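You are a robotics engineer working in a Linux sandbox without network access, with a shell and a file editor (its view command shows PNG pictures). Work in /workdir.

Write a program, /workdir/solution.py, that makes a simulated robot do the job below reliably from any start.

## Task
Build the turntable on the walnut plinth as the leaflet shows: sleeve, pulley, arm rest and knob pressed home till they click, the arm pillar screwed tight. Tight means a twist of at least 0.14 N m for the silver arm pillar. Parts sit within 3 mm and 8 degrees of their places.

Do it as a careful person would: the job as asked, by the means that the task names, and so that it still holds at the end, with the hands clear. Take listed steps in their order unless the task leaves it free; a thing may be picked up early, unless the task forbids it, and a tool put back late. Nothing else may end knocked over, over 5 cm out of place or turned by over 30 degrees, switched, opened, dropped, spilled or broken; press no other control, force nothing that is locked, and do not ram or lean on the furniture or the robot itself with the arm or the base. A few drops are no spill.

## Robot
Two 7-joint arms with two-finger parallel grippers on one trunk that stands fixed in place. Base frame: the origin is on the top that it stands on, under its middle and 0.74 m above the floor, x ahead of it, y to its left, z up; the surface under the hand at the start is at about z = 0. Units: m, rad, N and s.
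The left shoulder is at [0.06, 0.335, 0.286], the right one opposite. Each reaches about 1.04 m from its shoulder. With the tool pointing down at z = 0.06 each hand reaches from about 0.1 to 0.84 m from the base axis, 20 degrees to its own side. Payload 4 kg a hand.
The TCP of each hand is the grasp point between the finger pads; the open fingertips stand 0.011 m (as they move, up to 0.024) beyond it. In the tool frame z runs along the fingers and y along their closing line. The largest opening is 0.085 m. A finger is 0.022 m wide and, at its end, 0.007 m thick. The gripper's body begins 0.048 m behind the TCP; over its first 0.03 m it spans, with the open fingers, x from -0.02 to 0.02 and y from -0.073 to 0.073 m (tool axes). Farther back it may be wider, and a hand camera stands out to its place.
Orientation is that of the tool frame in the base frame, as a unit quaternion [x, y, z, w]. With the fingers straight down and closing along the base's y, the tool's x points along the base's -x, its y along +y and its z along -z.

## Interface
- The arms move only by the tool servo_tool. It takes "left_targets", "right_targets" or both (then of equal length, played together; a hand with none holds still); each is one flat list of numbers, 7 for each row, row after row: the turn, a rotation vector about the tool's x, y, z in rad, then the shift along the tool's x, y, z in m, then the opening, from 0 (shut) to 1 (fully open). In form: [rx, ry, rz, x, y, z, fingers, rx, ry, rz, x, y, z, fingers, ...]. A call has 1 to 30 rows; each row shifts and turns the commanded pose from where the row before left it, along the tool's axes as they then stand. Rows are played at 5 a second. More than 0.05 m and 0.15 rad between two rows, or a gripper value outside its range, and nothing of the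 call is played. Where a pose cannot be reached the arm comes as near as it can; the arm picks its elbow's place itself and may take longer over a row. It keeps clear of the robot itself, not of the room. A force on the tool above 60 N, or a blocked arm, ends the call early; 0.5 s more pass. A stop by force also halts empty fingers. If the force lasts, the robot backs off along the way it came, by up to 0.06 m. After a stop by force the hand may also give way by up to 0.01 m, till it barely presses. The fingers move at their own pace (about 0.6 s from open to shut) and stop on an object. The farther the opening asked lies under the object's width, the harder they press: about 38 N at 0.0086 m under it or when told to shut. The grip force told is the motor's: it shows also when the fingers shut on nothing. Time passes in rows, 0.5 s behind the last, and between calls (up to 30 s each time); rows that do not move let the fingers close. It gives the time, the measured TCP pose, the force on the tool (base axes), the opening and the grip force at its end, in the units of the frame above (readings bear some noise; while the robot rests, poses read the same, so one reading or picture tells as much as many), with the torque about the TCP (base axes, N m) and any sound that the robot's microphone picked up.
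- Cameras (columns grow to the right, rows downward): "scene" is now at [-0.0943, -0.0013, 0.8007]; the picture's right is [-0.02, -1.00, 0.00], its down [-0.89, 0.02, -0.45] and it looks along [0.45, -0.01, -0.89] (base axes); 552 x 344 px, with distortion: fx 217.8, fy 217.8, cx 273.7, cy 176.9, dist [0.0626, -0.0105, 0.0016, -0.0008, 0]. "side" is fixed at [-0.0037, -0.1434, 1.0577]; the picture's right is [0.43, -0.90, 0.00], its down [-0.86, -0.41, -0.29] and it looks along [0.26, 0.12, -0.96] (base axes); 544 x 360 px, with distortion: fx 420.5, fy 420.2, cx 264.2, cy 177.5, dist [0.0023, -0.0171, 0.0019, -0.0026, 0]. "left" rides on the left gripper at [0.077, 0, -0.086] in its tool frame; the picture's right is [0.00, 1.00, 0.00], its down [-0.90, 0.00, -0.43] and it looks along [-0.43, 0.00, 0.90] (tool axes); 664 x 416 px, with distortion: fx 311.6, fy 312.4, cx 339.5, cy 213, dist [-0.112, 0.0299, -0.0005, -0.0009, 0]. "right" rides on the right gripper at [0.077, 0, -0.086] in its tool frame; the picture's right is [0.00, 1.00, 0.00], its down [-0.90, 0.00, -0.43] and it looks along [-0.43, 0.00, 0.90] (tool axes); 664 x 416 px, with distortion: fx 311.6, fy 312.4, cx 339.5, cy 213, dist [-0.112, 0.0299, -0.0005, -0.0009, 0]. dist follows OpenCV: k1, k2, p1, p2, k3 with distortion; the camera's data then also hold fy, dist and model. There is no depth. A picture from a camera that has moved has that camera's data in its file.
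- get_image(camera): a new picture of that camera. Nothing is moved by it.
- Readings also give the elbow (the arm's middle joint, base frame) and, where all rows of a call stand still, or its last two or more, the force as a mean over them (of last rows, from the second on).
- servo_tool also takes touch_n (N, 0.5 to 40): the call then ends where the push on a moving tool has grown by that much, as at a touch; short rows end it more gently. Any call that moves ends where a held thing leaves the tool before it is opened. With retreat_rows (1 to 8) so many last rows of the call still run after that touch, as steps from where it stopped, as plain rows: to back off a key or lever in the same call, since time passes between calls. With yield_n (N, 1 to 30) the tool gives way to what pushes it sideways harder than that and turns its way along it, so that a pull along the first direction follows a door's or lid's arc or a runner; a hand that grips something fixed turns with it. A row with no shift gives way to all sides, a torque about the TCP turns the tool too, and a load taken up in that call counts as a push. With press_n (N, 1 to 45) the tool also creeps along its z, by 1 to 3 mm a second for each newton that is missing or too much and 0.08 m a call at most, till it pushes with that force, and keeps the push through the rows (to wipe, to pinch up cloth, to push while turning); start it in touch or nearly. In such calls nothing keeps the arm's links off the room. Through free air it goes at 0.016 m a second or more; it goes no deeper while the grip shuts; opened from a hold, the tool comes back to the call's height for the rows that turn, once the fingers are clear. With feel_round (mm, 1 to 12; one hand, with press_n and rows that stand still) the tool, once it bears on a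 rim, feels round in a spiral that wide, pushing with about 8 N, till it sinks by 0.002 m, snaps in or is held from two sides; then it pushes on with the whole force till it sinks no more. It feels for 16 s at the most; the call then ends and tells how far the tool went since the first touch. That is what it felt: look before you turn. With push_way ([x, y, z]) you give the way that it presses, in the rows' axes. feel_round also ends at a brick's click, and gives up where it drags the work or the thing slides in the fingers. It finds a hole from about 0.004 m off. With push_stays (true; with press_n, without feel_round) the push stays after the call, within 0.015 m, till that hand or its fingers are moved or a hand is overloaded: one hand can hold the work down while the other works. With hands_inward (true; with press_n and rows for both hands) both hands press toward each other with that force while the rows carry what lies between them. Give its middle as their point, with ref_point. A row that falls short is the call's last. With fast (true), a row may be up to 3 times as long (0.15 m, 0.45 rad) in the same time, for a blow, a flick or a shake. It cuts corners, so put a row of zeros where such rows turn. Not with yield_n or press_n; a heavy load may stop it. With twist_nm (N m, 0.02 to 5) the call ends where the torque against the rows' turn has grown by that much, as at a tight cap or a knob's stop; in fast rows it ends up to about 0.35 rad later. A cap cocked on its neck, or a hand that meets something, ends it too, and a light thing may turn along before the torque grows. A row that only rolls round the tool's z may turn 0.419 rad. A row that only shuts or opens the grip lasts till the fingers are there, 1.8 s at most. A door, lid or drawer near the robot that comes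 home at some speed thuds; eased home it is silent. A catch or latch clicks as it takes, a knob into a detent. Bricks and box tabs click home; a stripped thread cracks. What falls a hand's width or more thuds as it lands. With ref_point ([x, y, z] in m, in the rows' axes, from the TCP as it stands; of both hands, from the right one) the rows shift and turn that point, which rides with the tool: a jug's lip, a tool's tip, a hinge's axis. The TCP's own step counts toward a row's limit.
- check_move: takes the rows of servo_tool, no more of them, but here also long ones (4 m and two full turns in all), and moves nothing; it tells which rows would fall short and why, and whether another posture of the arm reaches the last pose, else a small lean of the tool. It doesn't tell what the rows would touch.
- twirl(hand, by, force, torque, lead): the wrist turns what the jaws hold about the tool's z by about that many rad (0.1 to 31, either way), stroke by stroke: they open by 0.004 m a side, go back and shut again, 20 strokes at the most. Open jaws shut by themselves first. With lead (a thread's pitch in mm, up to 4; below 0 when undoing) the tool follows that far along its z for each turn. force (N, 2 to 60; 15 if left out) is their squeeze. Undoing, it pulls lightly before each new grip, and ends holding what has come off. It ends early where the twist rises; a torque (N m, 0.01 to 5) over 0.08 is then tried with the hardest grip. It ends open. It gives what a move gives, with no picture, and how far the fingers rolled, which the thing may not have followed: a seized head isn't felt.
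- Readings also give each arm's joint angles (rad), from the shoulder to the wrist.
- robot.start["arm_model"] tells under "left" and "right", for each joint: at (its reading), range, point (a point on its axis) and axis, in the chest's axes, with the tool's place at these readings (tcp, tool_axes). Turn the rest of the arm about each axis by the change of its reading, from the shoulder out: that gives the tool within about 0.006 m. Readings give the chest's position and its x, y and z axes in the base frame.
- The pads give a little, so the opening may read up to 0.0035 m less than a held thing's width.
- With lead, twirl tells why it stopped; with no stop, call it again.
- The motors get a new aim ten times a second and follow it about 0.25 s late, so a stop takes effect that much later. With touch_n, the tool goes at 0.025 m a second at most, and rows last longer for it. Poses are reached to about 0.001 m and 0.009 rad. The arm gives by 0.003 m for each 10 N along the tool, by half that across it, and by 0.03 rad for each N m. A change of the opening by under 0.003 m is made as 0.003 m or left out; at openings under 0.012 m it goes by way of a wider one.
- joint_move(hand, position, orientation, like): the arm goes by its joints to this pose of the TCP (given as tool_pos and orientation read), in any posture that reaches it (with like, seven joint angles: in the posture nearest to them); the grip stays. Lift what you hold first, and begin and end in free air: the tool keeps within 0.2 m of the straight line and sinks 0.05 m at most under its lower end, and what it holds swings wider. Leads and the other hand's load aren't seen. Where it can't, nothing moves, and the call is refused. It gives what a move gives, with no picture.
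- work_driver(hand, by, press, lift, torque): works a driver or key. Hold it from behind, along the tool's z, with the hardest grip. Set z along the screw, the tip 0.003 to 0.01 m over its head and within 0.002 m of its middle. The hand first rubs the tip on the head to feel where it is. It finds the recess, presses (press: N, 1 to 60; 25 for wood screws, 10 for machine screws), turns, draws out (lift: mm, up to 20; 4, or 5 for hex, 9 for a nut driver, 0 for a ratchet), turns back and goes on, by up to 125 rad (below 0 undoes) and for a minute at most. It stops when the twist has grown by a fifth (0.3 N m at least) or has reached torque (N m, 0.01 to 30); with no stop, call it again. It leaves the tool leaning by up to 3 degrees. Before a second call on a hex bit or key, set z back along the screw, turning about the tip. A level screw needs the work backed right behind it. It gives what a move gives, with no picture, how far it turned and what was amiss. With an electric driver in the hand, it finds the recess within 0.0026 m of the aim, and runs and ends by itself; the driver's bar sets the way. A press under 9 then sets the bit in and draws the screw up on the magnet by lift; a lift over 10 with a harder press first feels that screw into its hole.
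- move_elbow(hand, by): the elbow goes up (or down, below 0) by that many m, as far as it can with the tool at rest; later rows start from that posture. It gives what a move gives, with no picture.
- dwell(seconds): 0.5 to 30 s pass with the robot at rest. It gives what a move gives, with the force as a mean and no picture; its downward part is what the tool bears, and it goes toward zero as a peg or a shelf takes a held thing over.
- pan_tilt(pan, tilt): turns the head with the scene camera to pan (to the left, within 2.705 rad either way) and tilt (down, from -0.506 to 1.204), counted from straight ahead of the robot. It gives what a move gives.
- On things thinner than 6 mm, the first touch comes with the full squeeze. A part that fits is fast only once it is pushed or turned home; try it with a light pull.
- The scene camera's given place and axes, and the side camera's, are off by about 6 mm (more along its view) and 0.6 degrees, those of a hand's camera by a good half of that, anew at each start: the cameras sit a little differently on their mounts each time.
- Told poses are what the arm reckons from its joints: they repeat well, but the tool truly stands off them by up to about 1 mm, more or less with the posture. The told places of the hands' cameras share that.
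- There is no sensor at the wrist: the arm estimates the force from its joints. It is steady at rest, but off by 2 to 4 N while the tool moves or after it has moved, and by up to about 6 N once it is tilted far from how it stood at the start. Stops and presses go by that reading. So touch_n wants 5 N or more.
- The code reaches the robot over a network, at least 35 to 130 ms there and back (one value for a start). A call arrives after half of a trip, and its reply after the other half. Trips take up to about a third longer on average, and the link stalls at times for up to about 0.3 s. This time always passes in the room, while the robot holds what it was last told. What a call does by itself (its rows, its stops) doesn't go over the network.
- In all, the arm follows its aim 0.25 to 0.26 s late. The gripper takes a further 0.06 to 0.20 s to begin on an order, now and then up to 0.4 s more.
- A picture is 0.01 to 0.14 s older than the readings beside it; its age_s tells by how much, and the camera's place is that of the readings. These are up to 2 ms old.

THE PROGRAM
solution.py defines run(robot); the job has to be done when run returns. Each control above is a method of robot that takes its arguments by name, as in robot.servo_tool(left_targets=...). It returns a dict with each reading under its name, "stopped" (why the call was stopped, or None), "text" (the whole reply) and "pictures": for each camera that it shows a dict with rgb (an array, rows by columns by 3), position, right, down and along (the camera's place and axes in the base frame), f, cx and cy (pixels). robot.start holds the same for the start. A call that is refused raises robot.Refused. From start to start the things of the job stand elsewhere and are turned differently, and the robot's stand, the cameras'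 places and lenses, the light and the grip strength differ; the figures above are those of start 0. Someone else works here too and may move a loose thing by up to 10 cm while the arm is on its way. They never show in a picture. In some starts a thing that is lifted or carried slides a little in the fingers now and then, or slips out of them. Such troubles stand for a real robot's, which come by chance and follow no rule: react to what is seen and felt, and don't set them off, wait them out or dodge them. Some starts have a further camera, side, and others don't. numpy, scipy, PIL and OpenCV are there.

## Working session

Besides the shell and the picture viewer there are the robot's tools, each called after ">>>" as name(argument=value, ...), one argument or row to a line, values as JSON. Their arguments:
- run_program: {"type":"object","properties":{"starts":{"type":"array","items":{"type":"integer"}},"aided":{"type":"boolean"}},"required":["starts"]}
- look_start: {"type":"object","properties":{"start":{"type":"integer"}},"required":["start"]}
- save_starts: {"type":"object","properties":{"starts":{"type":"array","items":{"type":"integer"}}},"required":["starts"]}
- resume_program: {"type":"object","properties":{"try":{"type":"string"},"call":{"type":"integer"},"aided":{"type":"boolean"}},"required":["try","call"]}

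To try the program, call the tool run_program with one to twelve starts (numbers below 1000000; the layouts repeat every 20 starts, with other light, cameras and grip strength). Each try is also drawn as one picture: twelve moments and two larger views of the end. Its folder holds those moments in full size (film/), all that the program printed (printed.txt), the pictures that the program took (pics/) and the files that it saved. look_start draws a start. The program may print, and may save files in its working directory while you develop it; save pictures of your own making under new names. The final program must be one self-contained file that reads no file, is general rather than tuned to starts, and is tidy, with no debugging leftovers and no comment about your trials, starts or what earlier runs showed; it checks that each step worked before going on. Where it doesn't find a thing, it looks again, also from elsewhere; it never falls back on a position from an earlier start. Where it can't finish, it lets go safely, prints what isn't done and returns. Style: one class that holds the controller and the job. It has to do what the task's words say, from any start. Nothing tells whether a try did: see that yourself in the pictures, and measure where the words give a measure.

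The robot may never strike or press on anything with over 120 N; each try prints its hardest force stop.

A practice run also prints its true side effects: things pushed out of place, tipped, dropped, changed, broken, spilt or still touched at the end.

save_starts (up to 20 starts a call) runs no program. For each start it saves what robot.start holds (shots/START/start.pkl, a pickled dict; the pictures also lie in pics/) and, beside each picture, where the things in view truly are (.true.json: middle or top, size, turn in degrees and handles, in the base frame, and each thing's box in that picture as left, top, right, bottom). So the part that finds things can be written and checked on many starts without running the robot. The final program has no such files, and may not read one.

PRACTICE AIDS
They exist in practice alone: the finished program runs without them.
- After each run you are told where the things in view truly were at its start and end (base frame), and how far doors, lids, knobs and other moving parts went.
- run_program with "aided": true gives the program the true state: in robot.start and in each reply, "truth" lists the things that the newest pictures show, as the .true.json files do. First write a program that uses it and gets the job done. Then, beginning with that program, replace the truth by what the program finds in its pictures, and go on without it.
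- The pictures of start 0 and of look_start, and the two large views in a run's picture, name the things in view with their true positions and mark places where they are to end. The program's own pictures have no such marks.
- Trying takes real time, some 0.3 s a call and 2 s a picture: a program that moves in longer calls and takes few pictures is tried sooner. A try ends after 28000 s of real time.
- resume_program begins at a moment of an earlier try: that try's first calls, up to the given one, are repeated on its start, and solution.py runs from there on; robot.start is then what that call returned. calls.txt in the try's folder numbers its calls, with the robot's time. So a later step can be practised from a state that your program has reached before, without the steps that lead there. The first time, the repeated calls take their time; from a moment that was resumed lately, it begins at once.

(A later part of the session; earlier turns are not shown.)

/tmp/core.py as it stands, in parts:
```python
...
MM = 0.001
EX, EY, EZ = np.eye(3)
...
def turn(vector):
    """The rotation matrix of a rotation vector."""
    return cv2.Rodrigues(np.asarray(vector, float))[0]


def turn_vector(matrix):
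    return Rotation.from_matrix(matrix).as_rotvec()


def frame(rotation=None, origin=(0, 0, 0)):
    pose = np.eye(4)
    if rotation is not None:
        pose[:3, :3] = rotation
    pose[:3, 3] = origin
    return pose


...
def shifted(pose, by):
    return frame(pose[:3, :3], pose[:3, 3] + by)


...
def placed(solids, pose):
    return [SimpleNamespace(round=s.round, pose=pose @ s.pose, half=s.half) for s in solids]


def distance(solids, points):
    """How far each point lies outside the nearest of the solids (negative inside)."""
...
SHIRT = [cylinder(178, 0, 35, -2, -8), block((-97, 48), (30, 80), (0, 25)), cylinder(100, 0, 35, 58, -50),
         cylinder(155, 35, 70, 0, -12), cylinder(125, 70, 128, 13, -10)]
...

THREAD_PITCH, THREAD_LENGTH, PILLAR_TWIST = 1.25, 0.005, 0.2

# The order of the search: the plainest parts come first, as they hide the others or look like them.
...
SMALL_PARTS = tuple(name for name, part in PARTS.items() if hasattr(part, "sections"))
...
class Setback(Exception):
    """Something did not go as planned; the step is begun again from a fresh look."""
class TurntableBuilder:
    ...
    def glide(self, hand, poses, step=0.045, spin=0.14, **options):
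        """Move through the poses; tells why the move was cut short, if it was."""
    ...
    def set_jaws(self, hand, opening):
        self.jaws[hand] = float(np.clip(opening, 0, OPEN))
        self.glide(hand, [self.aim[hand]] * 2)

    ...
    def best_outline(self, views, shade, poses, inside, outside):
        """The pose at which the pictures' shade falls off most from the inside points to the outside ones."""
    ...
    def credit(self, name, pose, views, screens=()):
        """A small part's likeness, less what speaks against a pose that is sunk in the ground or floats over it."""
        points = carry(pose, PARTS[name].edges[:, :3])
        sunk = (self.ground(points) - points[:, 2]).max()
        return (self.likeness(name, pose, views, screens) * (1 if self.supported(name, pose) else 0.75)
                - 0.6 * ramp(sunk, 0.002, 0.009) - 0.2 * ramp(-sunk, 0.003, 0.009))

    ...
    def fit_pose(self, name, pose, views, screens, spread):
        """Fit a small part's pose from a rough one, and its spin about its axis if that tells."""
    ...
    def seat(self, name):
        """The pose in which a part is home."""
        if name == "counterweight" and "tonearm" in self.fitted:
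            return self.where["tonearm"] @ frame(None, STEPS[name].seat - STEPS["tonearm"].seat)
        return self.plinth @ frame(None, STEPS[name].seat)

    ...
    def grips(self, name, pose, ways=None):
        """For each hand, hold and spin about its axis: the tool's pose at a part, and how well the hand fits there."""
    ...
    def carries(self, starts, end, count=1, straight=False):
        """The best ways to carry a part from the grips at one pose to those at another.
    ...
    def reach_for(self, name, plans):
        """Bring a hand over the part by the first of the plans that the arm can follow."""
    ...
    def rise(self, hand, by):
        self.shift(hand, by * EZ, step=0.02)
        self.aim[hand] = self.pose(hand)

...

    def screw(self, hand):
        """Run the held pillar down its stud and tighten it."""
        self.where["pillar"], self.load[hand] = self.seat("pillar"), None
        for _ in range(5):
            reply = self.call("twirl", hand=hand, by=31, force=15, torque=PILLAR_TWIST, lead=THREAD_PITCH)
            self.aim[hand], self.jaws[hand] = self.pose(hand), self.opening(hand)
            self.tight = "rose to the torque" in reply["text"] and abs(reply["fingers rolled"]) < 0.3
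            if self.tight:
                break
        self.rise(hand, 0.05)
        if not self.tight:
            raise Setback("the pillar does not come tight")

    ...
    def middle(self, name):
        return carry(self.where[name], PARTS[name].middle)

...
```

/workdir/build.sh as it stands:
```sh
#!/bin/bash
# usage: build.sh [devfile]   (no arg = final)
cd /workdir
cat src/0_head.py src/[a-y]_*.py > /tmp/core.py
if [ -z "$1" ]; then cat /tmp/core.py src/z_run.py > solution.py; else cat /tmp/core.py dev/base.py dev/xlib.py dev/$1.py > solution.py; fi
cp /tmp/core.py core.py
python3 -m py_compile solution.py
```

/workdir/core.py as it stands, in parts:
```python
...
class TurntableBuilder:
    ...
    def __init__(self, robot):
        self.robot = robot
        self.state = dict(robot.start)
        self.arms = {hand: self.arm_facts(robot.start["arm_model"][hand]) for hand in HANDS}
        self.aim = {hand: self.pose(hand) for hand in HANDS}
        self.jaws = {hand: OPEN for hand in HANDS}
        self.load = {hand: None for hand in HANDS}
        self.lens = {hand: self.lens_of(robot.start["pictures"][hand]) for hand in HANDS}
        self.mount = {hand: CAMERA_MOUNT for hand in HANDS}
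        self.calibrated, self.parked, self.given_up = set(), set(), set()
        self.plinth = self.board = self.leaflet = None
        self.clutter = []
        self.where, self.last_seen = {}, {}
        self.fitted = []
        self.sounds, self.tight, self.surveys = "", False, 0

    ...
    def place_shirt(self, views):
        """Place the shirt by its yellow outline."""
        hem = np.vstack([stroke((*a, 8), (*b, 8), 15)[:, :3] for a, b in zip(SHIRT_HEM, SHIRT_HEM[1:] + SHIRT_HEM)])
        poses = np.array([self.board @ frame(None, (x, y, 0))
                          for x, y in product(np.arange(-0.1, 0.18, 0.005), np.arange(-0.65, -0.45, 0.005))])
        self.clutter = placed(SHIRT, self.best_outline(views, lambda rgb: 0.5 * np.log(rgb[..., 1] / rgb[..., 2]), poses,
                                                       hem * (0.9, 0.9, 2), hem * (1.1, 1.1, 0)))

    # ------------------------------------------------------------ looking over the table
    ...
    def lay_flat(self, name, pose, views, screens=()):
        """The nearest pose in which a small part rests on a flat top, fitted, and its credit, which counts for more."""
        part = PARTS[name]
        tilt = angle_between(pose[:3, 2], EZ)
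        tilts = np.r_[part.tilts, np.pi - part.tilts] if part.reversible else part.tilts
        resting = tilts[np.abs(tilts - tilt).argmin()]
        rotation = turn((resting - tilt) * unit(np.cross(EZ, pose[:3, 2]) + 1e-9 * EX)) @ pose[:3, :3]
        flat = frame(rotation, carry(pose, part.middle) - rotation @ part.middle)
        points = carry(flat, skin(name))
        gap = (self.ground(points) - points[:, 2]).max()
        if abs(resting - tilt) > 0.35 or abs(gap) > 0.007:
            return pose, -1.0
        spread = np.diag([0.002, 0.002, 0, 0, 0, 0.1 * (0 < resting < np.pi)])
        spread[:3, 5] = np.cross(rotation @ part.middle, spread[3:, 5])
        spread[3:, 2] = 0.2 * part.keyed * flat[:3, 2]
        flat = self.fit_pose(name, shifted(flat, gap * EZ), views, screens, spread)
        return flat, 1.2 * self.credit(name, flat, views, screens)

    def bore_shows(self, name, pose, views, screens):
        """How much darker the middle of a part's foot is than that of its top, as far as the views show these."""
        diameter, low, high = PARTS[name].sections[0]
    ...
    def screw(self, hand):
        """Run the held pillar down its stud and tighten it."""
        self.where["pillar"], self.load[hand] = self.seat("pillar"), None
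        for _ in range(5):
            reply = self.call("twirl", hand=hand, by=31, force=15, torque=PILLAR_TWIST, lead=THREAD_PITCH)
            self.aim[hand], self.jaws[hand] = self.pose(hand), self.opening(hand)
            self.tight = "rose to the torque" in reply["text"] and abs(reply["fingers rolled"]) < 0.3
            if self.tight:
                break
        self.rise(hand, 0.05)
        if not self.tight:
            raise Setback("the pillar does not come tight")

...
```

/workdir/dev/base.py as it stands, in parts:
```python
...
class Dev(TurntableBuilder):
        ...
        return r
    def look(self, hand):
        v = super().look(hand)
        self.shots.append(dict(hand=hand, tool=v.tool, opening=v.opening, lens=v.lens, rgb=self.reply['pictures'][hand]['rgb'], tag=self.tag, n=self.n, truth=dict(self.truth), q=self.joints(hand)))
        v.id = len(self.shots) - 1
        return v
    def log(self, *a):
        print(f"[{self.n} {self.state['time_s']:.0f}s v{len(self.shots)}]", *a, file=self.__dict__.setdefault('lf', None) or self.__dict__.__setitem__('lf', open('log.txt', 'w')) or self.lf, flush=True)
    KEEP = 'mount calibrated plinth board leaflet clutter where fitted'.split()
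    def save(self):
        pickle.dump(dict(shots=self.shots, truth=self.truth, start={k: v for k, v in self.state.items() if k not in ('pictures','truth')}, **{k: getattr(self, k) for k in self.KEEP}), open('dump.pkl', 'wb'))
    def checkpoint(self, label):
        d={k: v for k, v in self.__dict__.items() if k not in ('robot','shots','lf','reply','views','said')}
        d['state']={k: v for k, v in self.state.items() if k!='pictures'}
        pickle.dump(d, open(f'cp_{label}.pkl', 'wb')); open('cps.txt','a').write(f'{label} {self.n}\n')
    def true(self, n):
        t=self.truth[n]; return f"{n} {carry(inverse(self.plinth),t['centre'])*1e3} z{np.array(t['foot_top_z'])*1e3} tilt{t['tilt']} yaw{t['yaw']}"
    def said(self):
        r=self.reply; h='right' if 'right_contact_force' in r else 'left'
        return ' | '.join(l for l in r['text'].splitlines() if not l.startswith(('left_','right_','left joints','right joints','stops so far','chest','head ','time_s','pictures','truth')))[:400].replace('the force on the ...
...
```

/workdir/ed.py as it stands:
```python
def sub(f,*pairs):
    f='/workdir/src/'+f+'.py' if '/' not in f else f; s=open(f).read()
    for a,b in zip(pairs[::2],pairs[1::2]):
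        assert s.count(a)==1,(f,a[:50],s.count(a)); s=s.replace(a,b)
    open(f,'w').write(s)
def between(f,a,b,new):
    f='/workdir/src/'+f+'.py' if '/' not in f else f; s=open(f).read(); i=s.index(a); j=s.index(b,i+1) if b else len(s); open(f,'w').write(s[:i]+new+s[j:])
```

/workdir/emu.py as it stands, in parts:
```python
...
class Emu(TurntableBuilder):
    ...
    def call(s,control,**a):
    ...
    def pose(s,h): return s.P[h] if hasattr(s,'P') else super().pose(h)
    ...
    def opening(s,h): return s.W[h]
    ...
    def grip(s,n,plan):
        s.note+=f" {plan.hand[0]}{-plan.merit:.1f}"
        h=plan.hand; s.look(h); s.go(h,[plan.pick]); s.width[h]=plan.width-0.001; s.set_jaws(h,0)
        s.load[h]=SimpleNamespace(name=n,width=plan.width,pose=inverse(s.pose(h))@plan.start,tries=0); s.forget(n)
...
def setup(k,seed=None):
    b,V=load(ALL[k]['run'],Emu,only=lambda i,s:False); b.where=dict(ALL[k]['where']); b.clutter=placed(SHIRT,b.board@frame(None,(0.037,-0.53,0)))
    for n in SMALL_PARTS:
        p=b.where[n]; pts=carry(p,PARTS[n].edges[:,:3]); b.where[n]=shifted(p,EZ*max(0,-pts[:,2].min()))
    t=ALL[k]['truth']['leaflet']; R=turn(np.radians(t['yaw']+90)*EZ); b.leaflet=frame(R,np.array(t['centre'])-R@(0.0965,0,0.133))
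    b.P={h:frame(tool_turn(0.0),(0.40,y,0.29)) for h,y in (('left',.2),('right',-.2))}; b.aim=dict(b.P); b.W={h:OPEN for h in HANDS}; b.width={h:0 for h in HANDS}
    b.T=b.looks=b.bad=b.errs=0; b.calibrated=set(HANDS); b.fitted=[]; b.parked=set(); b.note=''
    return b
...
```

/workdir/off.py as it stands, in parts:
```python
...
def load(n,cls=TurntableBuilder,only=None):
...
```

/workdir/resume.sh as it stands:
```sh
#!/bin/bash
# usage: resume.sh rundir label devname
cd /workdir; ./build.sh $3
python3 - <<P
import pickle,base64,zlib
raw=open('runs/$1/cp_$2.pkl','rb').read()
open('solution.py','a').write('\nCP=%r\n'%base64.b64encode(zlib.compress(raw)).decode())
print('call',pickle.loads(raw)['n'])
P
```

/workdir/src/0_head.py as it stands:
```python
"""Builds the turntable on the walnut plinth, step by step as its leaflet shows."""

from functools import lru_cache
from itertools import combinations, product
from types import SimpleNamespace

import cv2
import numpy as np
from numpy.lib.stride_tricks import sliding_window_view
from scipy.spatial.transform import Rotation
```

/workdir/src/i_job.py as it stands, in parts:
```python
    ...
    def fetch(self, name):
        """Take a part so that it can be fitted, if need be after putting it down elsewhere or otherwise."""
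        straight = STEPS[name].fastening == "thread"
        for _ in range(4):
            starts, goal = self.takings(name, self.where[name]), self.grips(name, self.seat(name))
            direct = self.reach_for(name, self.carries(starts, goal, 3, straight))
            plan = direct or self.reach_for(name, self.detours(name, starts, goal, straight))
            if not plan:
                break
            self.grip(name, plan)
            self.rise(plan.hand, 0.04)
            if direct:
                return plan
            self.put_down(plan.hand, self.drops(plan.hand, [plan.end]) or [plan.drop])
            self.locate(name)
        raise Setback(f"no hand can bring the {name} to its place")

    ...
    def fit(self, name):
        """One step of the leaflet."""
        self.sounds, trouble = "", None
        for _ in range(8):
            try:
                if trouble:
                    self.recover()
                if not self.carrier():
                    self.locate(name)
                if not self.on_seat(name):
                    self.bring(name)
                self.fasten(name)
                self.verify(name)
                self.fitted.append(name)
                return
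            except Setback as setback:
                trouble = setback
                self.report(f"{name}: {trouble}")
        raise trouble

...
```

```bash
cd /workdir; python3 - <<'E'
from ed import *
sub('e_find','''        flat = self.fit_pose(name, shifted(flat, gap * EZ), views, screens, spread)
        return flat, 1.2 * self.credit(name, flat, views, screens)
''','''        flat = self.fit_pose(name, shifted(flat, gap * EZ), views, screens, spread)
        # A part that is all but flat on the ground has nothing else to rest on.
        least = self.credit(name, pose, views, screens) + 0.01 if abs(resting - tilt) < 0.08 and abs(gap) < 0.0022 else -1
        return flat, max(1.2 * self.credit(name, flat, views, screens), least)
''')
sub('d_see','''        self.clutter = placed(SHIRT, self.best_outline(views, lambda rgb: 0.5 * np.log(rgb[..., 1] / rgb[..., 2]), poses,
                                                       hem * (0.9, 0.9, 2), hem * (1.1, 1.1, 0)))
''','''        self.shirt = placed(SHIRT, self.best_outline(views, lambda rgb: 0.5 * np.log(rgb[..., 1] / rgb[..., 2]), poses,
                                                     hem * (0.9, 0.9, 2), hem * (1.1, 1.1, 0)))
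        self.clutter = self.shirt

    def dent_shirt(self, by):
        """Reckon with the shirt giving way by so much more to fingers that reach for a part beside it."""
        self.clutter = [SimpleNamespace(round=s.round, pose=shifted(s.pose, -by * EZ), half=np.maximum(s.half - (by, by, 0), MM))
                        for s in self.clutter]
''')
sub('c_move',"self.clutter = []","self.shirt = self.clutter = []")
sub('i_job','''            if not plan:
                break
            self.grip(name, plan)
            self.rise(plan.hand, 0.04)''','''            if not plan and distance(self.clutter, self.middle(name)) < 0.04:
                self.dent_shirt(0.008)
                continue
            if not plan:
                break
            self.grip(name, plan)
            self.rise(plan.hand, 0.04)''',"for _ in range(4):\n            starts","for _ in range(5):\n            starts",
'''        self.sounds, trouble = "", None
''','''        self.sounds, self.clutter, trouble = "", self.shirt, None
''')
sub('./emu.py',"    for n in SMALL_PARTS:\n        p=b.where[n]","    b.shirt=b.clutter\n    for n in SMALL_PARTS:\n        p=b.where[n]")
sub('dev/base.py',"leaflet clutter where","leaflet clutter shirt where")
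E
cat > dev/x1.py <<'E'
def main(b):
    b.shirt=b.clutter; n='pillar'
    def take():
        g=b.grips(n,b.where[n]); plan=b.reach_for(n,b.carries([g],g,3,True)); w=b.where[n]; b.grip(n,plan); b.where[n]=w; b.load[plan.hand]=None; return plan.hand
    def tq(h): return b.state[h+'_wrist_torque'][2]
    def ramp_(h,step,count):
        out=[]; p0=b.pose(h); t0=tq(h)
        for k in range(count):
            b.sounds=''; b.glide(h,[b.aim[h]@frame(turn(step*EZ))]*3)
            out.append(f"{turn_vector(p0[:3,:3].T@b.pose(h)[:3,:3])[2]:.3f}:{tq(h)-t0:.2f}{b.sounds}")
        b.log(*out); b.set_jaws(h,0.03); b.call('get_image',camera=h); b.log(b.true(n)); b.set_jaws(h,0)
    h=take(); b.log(b.true(n))
    ramp_(h,-0.015,12)
    for _ in range(3):
        r=b.call('twirl',hand=h,by=31,force=15,torque=PILLAR_TWIST,lead=THREAD_PITCH); b.aim[h],b.jaws[h]=b.pose(h),b.opening(h); b.log(b.said())
    b.call('get_image',camera=h); b.log(b.true(n)); b.set_jaws(h,0)
    ramp_(h,0.02,30)
E
grep -E "twirl" runs/021_start4[01]/log.txt | cut -c1-260; ./resume.sh 021_start40 knob x1
```

```text
runs/021_start40/log.txt:[245 470s v52] twirl l [  57.8 -111.4   91.9] F [0.5, -0.7, 0.8] w 0.0297 fingers rolled: 16.406 | strokes: 6
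runs/021_start40/log.txt:[246 520s v52] twirl l [  58.5 -111.6   90.2] F [-1.0, -1.3, 0.2] w 0.0293 fingers rolled: 8.308 | strokes: 5 | stopped: the twist at the wrist rose to the torque asked for
runs/021_start40/log.txt:[247 532s v52] twirl l [  58.7 -111.5   90.3] F [0.4, -1.6, 0.0] w 0.0293 fingers rolled: 0.035 | strokes: 2 | stopped: the twist at the wrist rose to the torque asked for
runs/021_start41/log.txt:[257 487s v56] twirl l [  57.8 -112.2   92.1] F [0.6, -0.8, -0.2] w 0.0293 fingers rolled: 16.93 | strokes: 6
runs/021_start41/log.txt:[258 538s v56] twirl l [  57.1 -112.2   90.4] F [0.4, 0.3, 0.1] w 0.0293 fingers rolled: 7.854 | strokes: 5 | stopped: the twist at the wrist rose to the torque asked for
runs/021_start41/log.txt:[259 549s v56] twirl l [  57.2 -112.1   90.4] F [0.8, 0.1, 0.3] w 0.0293 fingers rolled: 0.017 | strokes: 2 | stopped: the twist at the wrist rose to the torque asked for
call 251
```

>>> resume_program(
  try="021_start40",
  call=251,
  aided=true,
)

```text
start 40: the program ran to its end; ended at 633 s after 59 calls; force stops 0; side effects: deck pillar is still touched; picture: runs/022_start40/film.png
truly, at the start (base frame, m): walnut plinth middle [0.347, 0.08, 0.042], turned -90.0 degrees; rubber idler wheel middle [0.363, -0.302, 0.015], turned -78.0 degrees; brass counterweight middle [0.086, -0.139, 0.006], turned -73.0 degrees; yellow singles adapter middle [0.422, -0.188, 0.014], turned -131.0 degrees; black record weight middle [0.546, -0.18, 0.014], turned -45.0 degrees; cream drive hub middle [0.46, -0.289, 0.046], turned -136.0 degrees; spoked platter middle [0.335, 0.38, 0.022], turned -90.0 degrees; tonearm middle [0.349, -0.115, 0.033], turned -90.0 degrees; brass bearing sleeve middle [0.178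, 0.029, 0.014], turned 92.0 degrees; brass motor pulley middle [0.273, -0.292, 0.017], turned -88.0 degrees; black arm rest middle [0.239, -0.376, 0.008], turned 38.0 degrees; teal speed knob middle [0.146, -0.106, 0.009], turned -118.0 degrees; silver arm pillar middle [0.3, -0.24, 0.033], turned -90.0 degrees; turntable leaflet middle [0.613, 0.087, 0.133], turned -92.0 degrees; turntable project board middle [0.335, 0.08, 0.017], turned -90.0 degrees; yellow t-shirt middle [0.384, -0.45, 0.035], its own corners (two of the hem, then the upper outer ends) [[0.303, -0.445, 0.002], [0.379, -0.427, 0.001], [0.4, -0.548, 0.001], [0.323, -0.377, 0.003]], the middle of its top edge [0.476, -0.503, 0.002], 17% lying open
truly, at the end (base frame, m): walnut plinth middle [0.347, 0.08, 0.042], turned -90.0 degrees; rubber idler wheel middle [0.381, 0.143, 0.068], turned -33.0 degrees; brass counterweight middle [0.086, -0.139, 0.006], turned -73.0 degrees; yellow singles adapter middle [0.422, -0.188, 0.014], turned -131.0 degrees; black record weight middle [0.546, -0.18, 0.014], turned -45.0 degrees; cream drive hub middle [0.355, 0.107, 0.077], turned -92.0 degrees; spoked platter middle [0.335, 0.38, 0.022], turned -90.0 degrees; tonearm middle [0.349, -0.115, 0.033], turned -90.0 degrees; brass bearing sleeve middle [0.355, 0.107, 0.049], turned 123.0 degrees; brass motor pulley middle [0.398, 0.164, 0.062], turned 140.0 degrees; black arm rest middle [0.239, -0.376, 0.008], turned 38.0 degrees; teal speed knob middle [0.146, -0.106, 0.009], turned -118.0 degrees; silver arm pillar middle [0.405, -0.032, 0.075], turned -75.0 degrees; turntable project board middle [0.335, 0.08, 0.017], turned -90.0 degrees; turntable leaflet middle [0.613, 0.087, 0.133], turned -92.0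 degrees; yellow t-shirt middle [0.384, -0.45, 0.035], its own corners (two of the hem, then the upper outer ends) [[0.303, -0.445, 0.002], [0.379, -0.427, 0.001], [0.4, -0.548, 0.001], [0.323, -0.377, 0.003]], the middle of its top edge [0.476, -0.503, 0.002], 17% lying open
truly, parts that move: filament dryer power switch slides from 0 (shut) to 14 (open) mm: 0 at the start, 0 to 0 on the way, 0 at the end; filament printer bed slides from 0 (shut) to 130 (open) mm: 0 at the start, 0 to 0 on the way, 0 at the end
```

```bash
cd /workdir; cut -c1-520 runs/022_start40/log.txt
```

```text
[253 537s v0] plan pillar 6 l2.3/0>-0 [ 0.   0.  15.2] 36
[254 537s v1] there pillar True 1.16 
[257 541s v1] gripped l [  58.3 -111.6   50.6] F [2.1, -0.3, 2.0] w 0.0196 
[257 541s v1] pillar [  58.04 -111.75   75.  ] z[51. 99.] tilt0 yaw-72.0
[269 556s v1] -0.004:-0.23 -0.025:-0.24 -0.035:-0.23 -0.054:-0.24 -0.071:-0.11 -0.084:-0.07 -0.094:-0.17 -0.113:-0.27 -0.125:-0.16 -0.147:-0.12 -0.159:-0.15 -0.170:-0.15
[271 557s v1] pillar [  58.04 -111.75   75.  ] z[51. 99.] tilt0 yaw-63.0
[273 569s v1] twirl l [  58.4 -111.6   89.6] F [0.6, -1.0, -0.1] w 0.0293 fingers rolled: 0.035 | strokes: 2 | stopped: the twist at the wrist rose to the torque asked for
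[273 569s v1] fingers rolled: 0.035 | strokes: 2 | stopped: the twist at the wrist rose to the torque asked for
[274 580s v1] twirl l [  58.5 -111.5   89.5] F [0.9, -1.8, 0.5] w 0.0293 fingers rolled: 0.035 | strokes: 2 | stopped: the twist at the wrist rose to the torque asked for
[274 580s v1] fingers rolled: 0.035 | strokes: 2 | stopped: the twist at the wrist rose to the torque asked for
[275 592s v1] twirl l [  59.2 -111.3   89.4] F [1.1, -2.2, 0.4] w 0.0293 fingers rolled: 0.035 | strokes: 2 | stopped: the twist at the wrist rose to the torque asked for
[275 592s v1] fingers rolled: 0.035 | strokes: 2 | stopped: the twist at the wrist rose to the torque asked for
[276 592s v1] pillar [  58.04 -111.75   75.  ] z[51. 99.] tilt0 yaw-73.0
[307 630s v1] 0.010:0.27 0.031:0.30 0.049:0.38 0.066:0.51 0.094:0.49 0.108:0.54 0.131:0.45 0.151:0.32 0.173:0.22 0.191:0.22 0.213:0.31 0.231:0.43 0.253:0.36 0.274:0.46 0.292:0.45 0.314:0.32 0.334:0.37 0.352:0.38 0.370:0.53 0.392:0.51 0.412:0.57 0.428:0.69 0.450:0.70 0.476:0.70 0.490:0.66 0.508:0.67 0.532:0.55 0.552:0.49 0.576:0.54 0.596:0.54
[309 632s v1] pillar [  58.04 -111.75   75.  ] z[51. 99.] tilt0 yaw-75.0
[310 633s v1] real 213
```

```bash
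cd /workdir
python3 - <<'E'
from ed import *
between('g_hands','    def screw(',None,'''    def twirl(self, hand, by, twist):
        """Turn what is between the jaws clockwise; tells whether it stood firm against that twist."""
        reply = self.call("twirl", hand=hand, by=by, force=15, torque=twist, lead=THREAD_PITCH)
        self.aim[hand], self.jaws[hand] = self.pose(hand), self.opening(hand)
        return "rose to the torque" in reply["text"] and abs(reply["fingers rolled"]) < 0.3

    def screw(self, hand):
        """Run the held pillar down its stud and tighten it."""
        self.where["pillar"], self.load[hand] = self.seat("pillar"), None
        self.tight = any(self.twirl(hand, 31, SNUG_TWIST) for _ in range(5))
        if self.tight:
            self.twirl(hand, 0.5, FULL_TWIST)
        self.rise(hand, 0.05)
        if not self.tight:
            raise Setback("the pillar does not come tight")
''')
sub('b_models',"THREAD_PITCH, THREAD_LENGTH, PILLAR_TWIST = 1.25, 0.005, 0.2\n","""THREAD_PITCH, THREAD_LENGTH = 1.25, 0.005
# The wrist's reading of a twist is rough, so both lie well over the 0.14 N m that count as tight.
SNUG_TWIST, FULL_TWIST = 0.2, 0.3
""")
E
./build.sh a1; for s in 40 41 43; do grep -E "side view|REPORT|short|MOVED|NOTE|GONE|False" runs/021_start$s/log.txt | grep -v "snap\|unwind" | cut -c1-130; grep -E "pressed|proud" runs/021_start$s/log.txt | sed -E 's/^\[[0-9]+ [0-9]+s v[0-9]+\] //; s/heard: //; s/pressed /P/; s/maxF //' | tr '\n' ';'; echo; done
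```

```text
[130 234s v34] side view True
[521 925s v96] REPORT The turntable is built.
P18 0 snap;P18 19.3 ;proud sleeve 1.0;P50 27.3 snap;P18 16.2 ;proud knob 0.4;P50 17.5 snap;P20 18.4 ;proud rest -1.7;P50 30.7 snap;
[127 235s v36] side view False
[353 695s v70] short left hand would fall short: row 21, 22, 23, 24 (row 21: joint 6 at its end (1 is at the shoulder); short by 0
[356 699s v70] short left hand would fall short: row 21, 22, 23, 24 (row 21: joint 6 at its end (1 is at the shoulder); short by 0
[356 699s v70] side view False
[480 868s v88] side view True
[543 937s v99] REPORT The turntable is built.
P18 15.2 snap;P18 17.8 snap;P18 16.2 ;proud knob 1.2;P50 28.8 snap;P20 18.4 ;proud rest -1.7;P50 27.5 snap;
[91 177s v27] short left hand would fall short: row 9, 10, 11, 12, 13, 14, 15, 16, 17, 18, 19, 20, 21, 22, 23, 24, 25 (row 9: the 
[92 177s v27] short left hand would fall short: row 10, 11, 12, 13, 14, 15, 16, 17, 18, 19, 20, 21, 22, 23, 24, 25 (row 10: the ar
[93 177s v27] short left hand would fall short: row 9, 10, 11, 12, 13, 14, 15, 16, 17, 18, 19, 20, 21, 22, 23, 24, 25 (row 9: the 
[104 197s v28] REPORT pulley: the jaws did not get the pulley
[144 256s v37] MOVED rest [0. 2. 0.] 90
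[187 314s v44] side view True
[255 401s v55] side view False
[437 750s v86] MOVED tonearm [0. 0. 3.] 2
[438 751s v86] MOVED tonearm [-1.  0. -3.] 0
[494 818s v97] REPORT The turntable is built.
P18 18.0 ;proud pulley 0.3;P50 25.5 snap;P18 16.0 ;proud sleeve 0.7;P50 25.2 snap;P18 0.1 snap;P20 18.0 snap;
```

>>> run_program(
  starts=[42,44,45,46,47,48],
  aided=true,
)

```text
start 42: the program ran to its end; ended at 924 s after 529 calls; force stops 0; side effects: none; picture: runs/023_start42/film.png
truly, at the start (base frame, m): walnut plinth middle [0.347, 0.23, 0.042], turned -90.0 degrees; rubber idler wheel middle [0.212, -0.107, 0.015], turned -16.0 degrees; brass counterweight middle [0.217, 0.045, 0.015], turned 160.0 degrees; yellow singles adapter middle [0.107, -0.243, 0.005], turned -23.0 degrees; black record weight middle [0.538, -0.052, 0.014], turned 115.0 degrees; cream drive hub middle [0.501, -0.141, 0.037], turned 171.0 degrees; spoked platter middle [0.335, 0.53, 0.022], turned -90.0 degrees; tonearm middle [0.349, 0.035, 0.033], turned -90.0 degrees; brass bearing sleeve middle [0.233, -0.071, 0.021], turned -42.0 degrees; brass motor pulley middle [0.203, -0.163, 0.017], turned 61.0 degrees; black arm rest middle [0.171, -0.152, 0.008], turned -168.0 degrees; teal speed knob middle [0.05, 0.09, 0.009], turned 166.0 degrees; silver arm pillar middle [0.3, -0.09, 0.033], turned -90.0 degrees; turntable leaflet middle [0.59, 0.219, 0.133], turned -90.0 degrees; filament printer power switch middle [0.802, 0.502, 0.105], slid to 0.0 (shut 0.0, open 0.014); yellow t-shirt middle [0.384, -0.3, 0.035], its own corners (two of the hem, then the upper outer ends) [[0.303, -0.295, 0.002], [0.379, -0.277, 0.001], [0.4, -0.398, 0.001], [0.323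, -0.227, 0.003]], the middle of its top edge [0.476, -0.353, 0.002], 17% lying open
truly, at the end (base frame, m): walnut plinth middle [0.347, 0.23, 0.042], turned -90.0 degrees; rubber idler wheel middle [0.382, 0.293, 0.068], turned 44.0 degrees; brass counterweight middle [0.434, 0.118, 0.098], turned -140.0 degrees; yellow singles adapter middle [0.355, 0.257, 0.095], turned -8.0 degrees; black record weight middle [0.355, 0.257, 0.114], turned 151.0 degrees; cream drive hub middle [0.355, 0.257, 0.077], turned -144.0 degrees; spoked platter middle [0.356, 0.257, 0.085], turned -90.0 degrees; tonearm middle [0.348, 0.118, 0.097], turned -90.0 degrees; brass bearing sleeve middle [0.355, 0.257, 0.049], turned 120.0 degrees; brass motor pulley middle [0.398, 0.314, 0.062], turned 158.0 degrees; black arm rest middle [0.317, 0.118, 0.07], turned -92.0 degrees; teal speed knob middle [0.267, 0.35, 0.06], turned 61.0 degrees; silver arm pillar middle [0.405, 0.118, 0.075], turned -59.0 degrees; yellow t-shirt middle [0.384, -0.3, 0.035], its own corners (two of the hem, then the upper outer ends) [[0.303, -0.295, 0.002], [0.379, -0.277, 0.001], [0.4, -0.398, 0.001], [0.323, -0.227, 0.003]], the middle of its top edge [0.476, -0.353, 0.002], 17% lying open; green shorts middle [0.364, 0.764, 0.033], its own corners (two of the hem, then the upper outer ends) [[0.354, 0.718, 0.001], [0.484, 0.727, 0.001], [0.483, 0.832, 0.006], [0.334, 0.857, 0.002]], the middle of its top edge [0.44, 0.784, 0.001], 18% lying open
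truly, parts that move: filament printer power switch slides from 0 (shut) to 14 (open) mm: 0 at the start, 0 to 0 on the way, 0 at the end
The turntable is built.

start 44: the program ran to its end; ended at 115 s after 71 calls; force stops 0; side effects: none; picture: runs/023_start44/film.png
truly, at the start (base frame, m): walnut plinth middle [0.347, 0.03, 0.042], turned -90.0 degrees; rubber idler wheel middle [0.316, -0.363, 0.015], turned 17.0 degrees; brass counterweight middle [0.19, -0.028, 0.013], turned -8.0 degrees; yellow singles adapter middle [0.609, -0.236, 0.005], turned -156.0 degrees; black record weight middle [0.433, -0.358, 0.023], turned -165.0 degrees; cream drive hub middle [0.5, -0.254, 0.037], turned 12.0 degrees; spoked platter middle [0.335, 0.33, 0.022], turned -90.0 degrees; tonearm middle [0.349, -0.165, 0.033], turned -90.0 degrees; brass bearing sleeve middle [0.203, -0.134, 0.023], turned -171.0 degrees; brass motor pulley middle [0.2, -0.381, 0.017], turned -138.0 degrees; black arm rest middle [0.372, -0.373, 0.017], turned -48.0 degrees; teal speed knob middle [0.185, -0.178, 0.014], turned -94.0 degrees; silver arm pillar middle [0.3, -0.29, 0.033], turned -90.0 degrees; turntable leaflet middle [0.609, 0.028, 0.133], turned -89.0 degrees; turntable project board middle [0.335, 0.03, 0.017], turned -90.0 degrees; yellow t-shirt middle [0.384, -0.5, 0.035], its own corners (two of the hem, then the upper outer ends) [[0.303, -0.495, 0.002], [0.379, -0.477, 0.001], [0.4, -0.598, 0.001], [0.323, -0.427, 0.003]], the middle of its top edge [0.476, -0.553, 0.002], 17% lying open
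truly, at the end (base frame, m): walnut plinth middle [0.347, 0.03, 0.042], turned -90.0 degrees; rubber idler wheel middle [0.316, -0.363, 0.015], turned 17.0 degrees; brass counterweight middle [0.19, -0.028, 0.013], turned -8.0 degrees; yellow singles adapter middle [0.609, -0.236, 0.005], turned -156.0 degrees; black record weight middle [0.433, -0.358, 0.023], turned -165.0 degrees; cream drive hub middle [0.5, -0.254, 0.037], turned 12.0 degrees; spoked platter middle [0.335, 0.33, 0.022], turned -90.0 degrees; tonearm middle [0.349, -0.165, 0.033], turned -90.0 degrees; brass bearing sleeve middle [0.203, -0.134, 0.023], turned -171.0 degrees; brass motor pulley middle [0.2, -0.381, 0.017], turned -138.0 degrees; black arm rest middle [0.372, -0.373, 0.017], turned -48.0 degrees; teal speed knob middle [0.185, -0.178, 0.014], turned -94.0 degrees; silver arm pillar middle [0.3, -0.29, 0.033], turned -90.0 degrees; green shorts middle [0.364, 0.564, 0.033], its own corners (two of the hem, then the upper outer ends) [[0.354, 0.518, 0.001], [0.484, 0.527, 0.001], [0.483, 0.632, 0.006], [0.334, 0.657, 0.002]], the middle of its top edge [0.44, 0.584, 0.001], 18% lying open; yellow t-shirt middle [0.384, -0.5, 0.035], its own corners (two of the hem, then the upper outer ends) [[0.303, -0.495, 0.002], [0.379, -0.477, 0.001], [0.4, -0.598, 0.001], [0.323, -0.427, 0.003]], the middle of its top edge [0.476, -0.553, 0.002], 17% lying open
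truly, parts that move: filament dryer power switch slides from 0 (shut) to 14 (open) mm: 0 at the start, 0 to 0 on the way, 0 at the end; filament printer bed slides from 0 (shut) to 130 (open) mm: 0 at the start, 0 to 0 on the way, 0 at the end
Not done: pulley, sleeve, hub, idler, pillar, knob, rest, platter, tonearm, counterweight, adapter, weight (the left hand did not get there (out of reach)).

start 45: the program ran to its end; ended at 920 s after 543 calls; force stops 0; side effects: none; picture: runs/023_start45/film.png
truly, at the start (base frame, m): walnut plinth middle [0.347, 0.03, 0.042], turned -90.0 degrees; rubber idler wheel middle [0.158, -0.438, 0.006], turned 36.0 degrees; brass counterweight middle [0.275, -0.226, 0.015], turned -98.0 degrees; yellow singles adapter middle [0.548, -0.233, 0.005], turned -91.0 degrees; black record weight middle [0.456, -0.351, 0.023], turned 8.0 degrees; cream drive hub middle [0.164, -0.339, 0.037], turned 131.0 degrees; spoked platter middle [0.335, 0.33, 0.022], turned -90.0 degrees; tonearm middle [0.349, -0.165, 0.033], turned -90.0 degrees; brass bearing sleeve middle [0.169, -0.17, 0.014], turned -46.0 degrees; brass motor pulley middle [0.274, -0.385, 0.017], turned -21.0 degrees; black arm rest middle [0.293, -0.333, 0.017], turned 50.0 degrees; teal speed knob middle [0.181, -0.232, 0.012], turned -83.0 degrees; silver arm pillar middle [0.3, -0.29, 0.033], turned -90.0 degrees; yellow t-shirt middle [0.384, -0.5, 0.035], its own corners (two of the hem, then the upper outer ends) [[0.303, -0.495, 0.002], [0.379, -0.477, 0.001], [0.4, -0.598, 0.001], [0.323, -0.427, 0.003]], the middle of its top edge [0.476, -0.553, 0.002], 17% lying open; turntable leaflet middle [0.605, 0.038, 0.133], turned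 -86.0 degrees; turntable project board middle [0.335, 0.03, 0.017], turned -90.0 degrees
truly, at the end (base frame, m): walnut plinth middle [0.347, 0.03, 0.042], turned -90.0 degrees; rubber idler wheel middle [0.382, 0.092, 0.068], turned 56.0 degrees; brass counterweight middle [0.434, -0.082, 0.098], turned -84.0 degrees; yellow singles adapter middle [0.355, 0.056, 0.095], turned -46.0 degrees; black record weight middle [0.355, 0.056, 0.114], turned 68.0 degrees; cream drive hub middle [0.355, 0.056, 0.077], turned 176.0 degrees; spoked platter middle [0.355, 0.056, 0.085], turned -90.0 degrees; tonearm middle [0.349, -0.082, 0.097], turned -90.0 degrees; brass bearing sleeve middle [0.355, 0.057, 0.049], turned -17.0 degrees; brass motor pulley middle [0.398, 0.114, 0.062], turned 158.0 degrees; black arm rest middle [0.317, -0.082, 0.07], turned -90.0 degrees; teal speed knob middle [0.267, 0.15, 0.06], turned 167.0 degrees; silver arm pillar middle [0.405, -0.082, 0.075], turned -76.0 degrees; green shorts middle [0.364, 0.564, 0.033], its own corners (two of the hem, then the upper outer ends) [[0.354, 0.518, 0.001], [0.484, 0.527, 0.001], [0.483, 0.632, 0.006], [0.334, 0.657, 0.002]], the middle of its top edge [0.44, 0.584, 0.001], 18% lying open; yellow t-shirt middle [0.384, -0.5, 0.035], its own corners (two of the hem, then the upper outer ends) [[0.303, -0.495, 0.002], [0.379, -0.477, 0.001], [0.4, -0.598, 0.001], [0.323, -0.427, 0.003]], the middle of its top edge [0.476, -0.553, 0.002], 17% lying open
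truly, parts that move: filament printer bed slides from 0 (shut) to 130 (open) mm: 0 at the start, 0 to 0 on the way, 0 at the end; filament printer start key slides from 0 (shut) to 3 (open) mm: -0 at the start, -0 to -0 on the way, -0 at the end; filament printer power switch slides from 0 (shut) to 14 (open) mm: 0 at the start, 0 to 0 on the way, 0 at the end; filament printer print head slides from 0 (shut) to 200 (open) mm: 0 at the start, 0 to 0 on the way, 0 at the end
The turntable is built.

start 46: the program ran to its end; ended at 823 s after 492 calls; force stops 0; side effects: none; picture: runs/023_start46/film.png
truly, at the start (base frame, m): walnut plinth middle [0.347, 0.13, 0.042], turned -90.0 degrees; rubber idler wheel middle [0.311, -0.242, 0.015], turned 89.0 degrees; brass counterweight middle [0.058, -0.076, 0.006], turned 139.0 degrees; yellow singles adapter middle [0.373, -0.266, 0.014], turned -4.0 degrees; black record weight middle [0.225, -0.195, 0.023], turned 41.0 degrees; cream drive hub middle [0.484, -0.191, 0.037], turned 113.0 degrees; spoked platter middle [0.335, 0.43, 0.022], turned -90.0 degrees; tonearm middle [0.349, -0.065, 0.033], turned -90.0 degrees; brass bearing sleeve middle [0.382, -0.12, 0.023], turned -43.0 degrees; brass motor pulley middle [0.47, -0.106, 0.017], turned -9.0 degrees; black arm rest middle [0.169, -0.239, 0.008], turned 118.0 degrees; teal speed knob middle [0.179, -0.003, 0.009], turned -22.0 degrees; silver arm pillar middle [0.3, -0.19, 0.033], turned -90.0 degrees; turntable leaflet middle [0.607, 0.146, 0.133], turned -91.0 degrees; turntable project board middle [0.335, 0.13, 0.017], turned -90.0 degrees; yellow t-shirt middle [0.384, -0.4, 0.035], its own corners (two of the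 hem, then the upper outer ends) [[0.303, -0.395, 0.002], [0.379, -0.377, 0.001], [0.4, -0.498, 0.001], [0.323, -0.327, 0.003]], the middle of its top edge [0.476, -0.453, 0.002], 17% lying open
truly, at the end (base frame, m): walnut plinth middle [0.347, 0.13, 0.042], turned -90.0 degrees; rubber idler wheel middle [0.382, 0.193, 0.068], turned 165.0 degrees; brass counterweight middle [0.435, 0.018, 0.098], turned -176.0 degrees; yellow singles adapter middle [0.356, 0.157, 0.095], turned 26.0 degrees; black record weight middle [0.355, 0.157, 0.114], turned 86.0 degrees; cream drive hub middle [0.355, 0.157, 0.077], turned 128.0 degrees; spoked platter middle [0.356, 0.157, 0.085], turned -90.0 degrees; tonearm middle [0.349, 0.018, 0.097], turned -90.0 degrees; brass bearing sleeve middle [0.355, 0.157, 0.049], turned -12.0 degrees; brass motor pulley middle [0.398, 0.214, 0.062], turned -20.0 degrees; black arm rest middle [0.317, 0.018, 0.07], turned 91.0 degrees; teal speed knob middle [0.267, 0.25, 0.06], turned -23.0 degrees; silver arm pillar middle [0.405, 0.018, 0.075], turned -60.0 degrees; yellow t-shirt middle [0.384, -0.4, 0.035], its own corners (two of the hem, then the upper outer ends) [[0.303, -0.395, 0.002], [0.379, -0.377, 0.001], [0.4, -0.498, 0.001], [0.323, -0.327, 0.003]], the middle of its top edge [0.476, -0.453, 0.002], 17% lying open; green shorts middle [0.364, 0.664, 0.033], its own corners (two of the hem, then the upper outer ends) [[0.354, 0.618, 0.001], [0.484, 0.627, 0.001], [0.483, 0.732, 0.006], [0.334, 0.757, 0.002]], the middle of its top edge [0.44, 0.684, 0.001], 18% lying open
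truly, parts that move: filament printer bed slides from 0 (shut) to 130 (open) mm: 0 at the start, 0 to 0 on the way, 0 at the end
The turntable is built.

start 47: the program ran to its end; ended at 842 s after 475 calls; force stops 0; side effects: none; picture: runs/023_start47/film.png
truly, at the start (base frame, m): walnut plinth middle [0.356, 0.036, 0.042], turned -88.0 degrees; rubber idler wheel middle [0.242, -0.305, 0.015], turned 148.0 degrees; brass counterweight middle [0.323, -0.209, 0.015], turned 106.0 degrees; yellow singles adapter middle [0.389, -0.283, 0.014], turned -88.0 degrees; black record weight middle [0.359, -0.35, 0.023], turned 165.0 degrees; cream drive hub middle [0.488, -0.255, 0.046], turned -53.0 degrees; spoked platter middle [0.334, 0.336, 0.022], turned -88.0 degrees; tonearm middle [0.364, -0.158, 0.033], turned -88.0 degrees; brass bearing sleeve middle [0.224, -0.199, 0.023], turned -47.0 degrees; brass motor pulley middle [0.237, -0.385, 0.017], turned 108.0 degrees; black arm rest middle [0.467, -0.348, 0.017], turned -51.0 degrees; teal speed knob middle [0.211, 0.03, 0.018], turned -15.0 degrees; silver arm pillar middle [0.319, -0.285, 0.033], turned -88.0 degrees; turntable leaflet middle [0.614, 0.034, 0.133], turned -90.0 degrees; turntable project board middle [0.344, 0.036, 0.017], turned -88.0 degrees; yellow t-shirt middle [0.384, -0.5, 0.035], its own corners (two of the hem, then the upper outer ends) [[0.303, -0.495, 0.002], [0.379, -0.477, 0.001], [0.4, -0.598, 0.001], [0.323, -0.427, 0.003]], the middle of its top edge [0.476, -0.553, 0.002], 17% lying open
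truly, at the end (base frame, m): walnut plinth middle [0.356, 0.036, 0.042], turned -88.0 degrees; rubber idler wheel middle [0.388, 0.1, 0.068], turned -152.0 degrees; brass counterweight middle [0.446, -0.073, 0.098], turned 125.0 degrees; yellow singles adapter middle [0.364, 0.064, 0.095], turned -72.0 degrees; black record weight middle [0.364, 0.064, 0.114], turned -164.0 degrees; cream drive hub middle [0.363, 0.064, 0.077], turned -36.0 degrees; spoked platter middle [0.364, 0.064, 0.085], turned -88.0 degrees; tonearm middle [0.361, -0.075, 0.097], turned -89.0 degrees; brass bearing sleeve middle [0.363, 0.064, 0.049], turned -9.0 degrees; brass motor pulley middle [0.404, 0.122, 0.062], turned 45.0 degrees; black arm rest middle [0.329, -0.077, 0.07], turned 92.0 degrees; teal speed knob middle [0.272, 0.154, 0.06], turned -30.0 degrees; silver arm pillar middle [0.417, -0.074, 0.075], turned -72.0 degrees; green shorts middle [0.364, 0.564, 0.033], its own corners (two of the hem, then the upper outer ends) [[0.354, 0.518, 0.001], [0.484, 0.527, 0.001], [0.483, 0.632, 0.006], [0.334, 0.657, 0.002]], the middle of its top edge [0.44, 0.584, 0.001], 18% lying open; yellow t-shirt middle [0.384, -0.5, 0.035], its own corners (two of the hem, then the upper outer ends) [[0.303, -0.495, 0.002], [0.379, -0.477, 0.001], [0.4, -0.598, 0.001], [0.323, -0.427, 0.003]], the middle of its top edge [0.476, -0.553, 0.002], 17% lying open
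truly, parts that move: filament printer bed slides from 0 (shut) to 130 (open) mm: 0 at the start, 0 to 0 on the way, 0 at the end
The turntable is built.

start 48: the program ran to its end; ended at 813 s after 468 calls; force stops 0; side effects: none; picture: runs/023_start48/film.png
truly, at the start (base frame, m): walnut plinth middle [0.347, 0.08, 0.042], turned -90.0 degrees; rubber idler wheel middle [0.177, -0.436, 0.006], turned -173.0 degrees; brass counterweight middle [0.201, -0.123, 0.015], turned 31.0 degrees; yellow singles adapter middle [0.421, -0.309, 0.014], turned 177.0 degrees; black record weight middle [0.645, -0.168, 0.014], turned 125.0 degrees; cream drive hub middle [0.382, -0.23, 0.038], turned -25.0 degrees; spoked platter middle [0.335, 0.38, 0.022], turned -90.0 degrees; tonearm middle [0.349, -0.115, 0.033], turned -90.0 degrees; brass bearing sleeve middle [0.209, 0.046, 0.023], turned 125.0 degrees; brass motor pulley middle [0.258, -0.263, 0.017], turned 77.0 degrees; black arm rest middle [0.469, -0.168, 0.017], turned -60.0 degrees; teal speed knob middle [0.329, -0.185, 0.018], turned 39.0 degrees; silver arm pillar middle [0.3, -0.24, 0.033], turned -90.0 degrees; turntable leaflet middle [0.595, 0.094, 0.133], turned -91.0 degrees; turntable project board middle [0.335, 0.08, 0.017], turned -90.0 degrees; yellow t-shirt middle [0.384, -0.45, 0.035], its own corners (two of the hem, then the upper outer ends) [[0.303, -0.445, 0.002], [0.379, -0.427, 0.001], [0.4, -0.548, 0.001], [0.323, -0.377, 0.003]], the middle of its top edge [0.476, -0.503, 0.002], 17% lying open
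truly, at the end (base frame, m): walnut plinth middle [0.347, 0.08, 0.042], turned -90.0 degrees; rubber idler wheel middle [0.382, 0.143, 0.068], turned -160.0 degrees; brass counterweight middle [0.433, -0.032, 0.098], turned 60.0 degrees; yellow singles adapter middle [0.356, 0.107, 0.095], turned -123.0 degrees; black record weight middle [0.356, 0.107, 0.114], turned 169.0 degrees; cream drive hub middle [0.356, 0.107, 0.077], turned 53.0 degrees; spoked platter middle [0.356, 0.106, 0.085], turned -90.0 degrees; tonearm middle [0.349, -0.032, 0.097], turned -90.0 degrees; brass bearing sleeve middle [0.355, 0.107, 0.049], turned 154.0 degrees; brass motor pulley middle [0.398, 0.164, 0.062], turned 153.0 degrees; black arm rest middle [0.317, -0.032, 0.07], turned 90.0 degrees; teal speed knob middle [0.267, 0.2, 0.06], turned 70.0 degrees; silver arm pillar middle [0.405, -0.032, 0.075], turned -75.0 degrees; yellow t-shirt middle [0.384, -0.45, 0.035], its own corners (two of the hem, then the upper outer ends) [[0.303, -0.445, 0.002], [0.379, -0.427, 0.001], [0.4, -0.548, 0.001], [0.323, -0.377, 0.003]], the middle of its top edge [0.476, -0.503, 0.002], 17% lying open; green shorts middle [0.364, 0.614, 0.033], its own corners (two of the hem, then the upper outer ends) [[0.354, 0.568, 0.001], [0.484, 0.577, 0.001], [0.483, 0.682, 0.006], [0.334, 0.707, 0.002]], the middle of its top edge [0.44, 0.634, 0.001], 18% lying open
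truly, parts that move: filament dryer power switch slides from 0 (shut) to 14 (open) mm: 0 at the start, 0 to 0 on the way, 0 at the end; filament printer bed slides from 0 (shut) to 130 (open) mm: 0 at the start, 0 to 0 on the way, 0 at the end; filament printer start key slides from 0 (shut) to 3 (open) mm: -0 at the start, -0 to -0 on the way, -0 at the end; filament printer power switch slides from 0 (shut) to 14 (open) mm: 0 at the start, 0 to 0 on the way, 0 at the end
The turntable is built.
```

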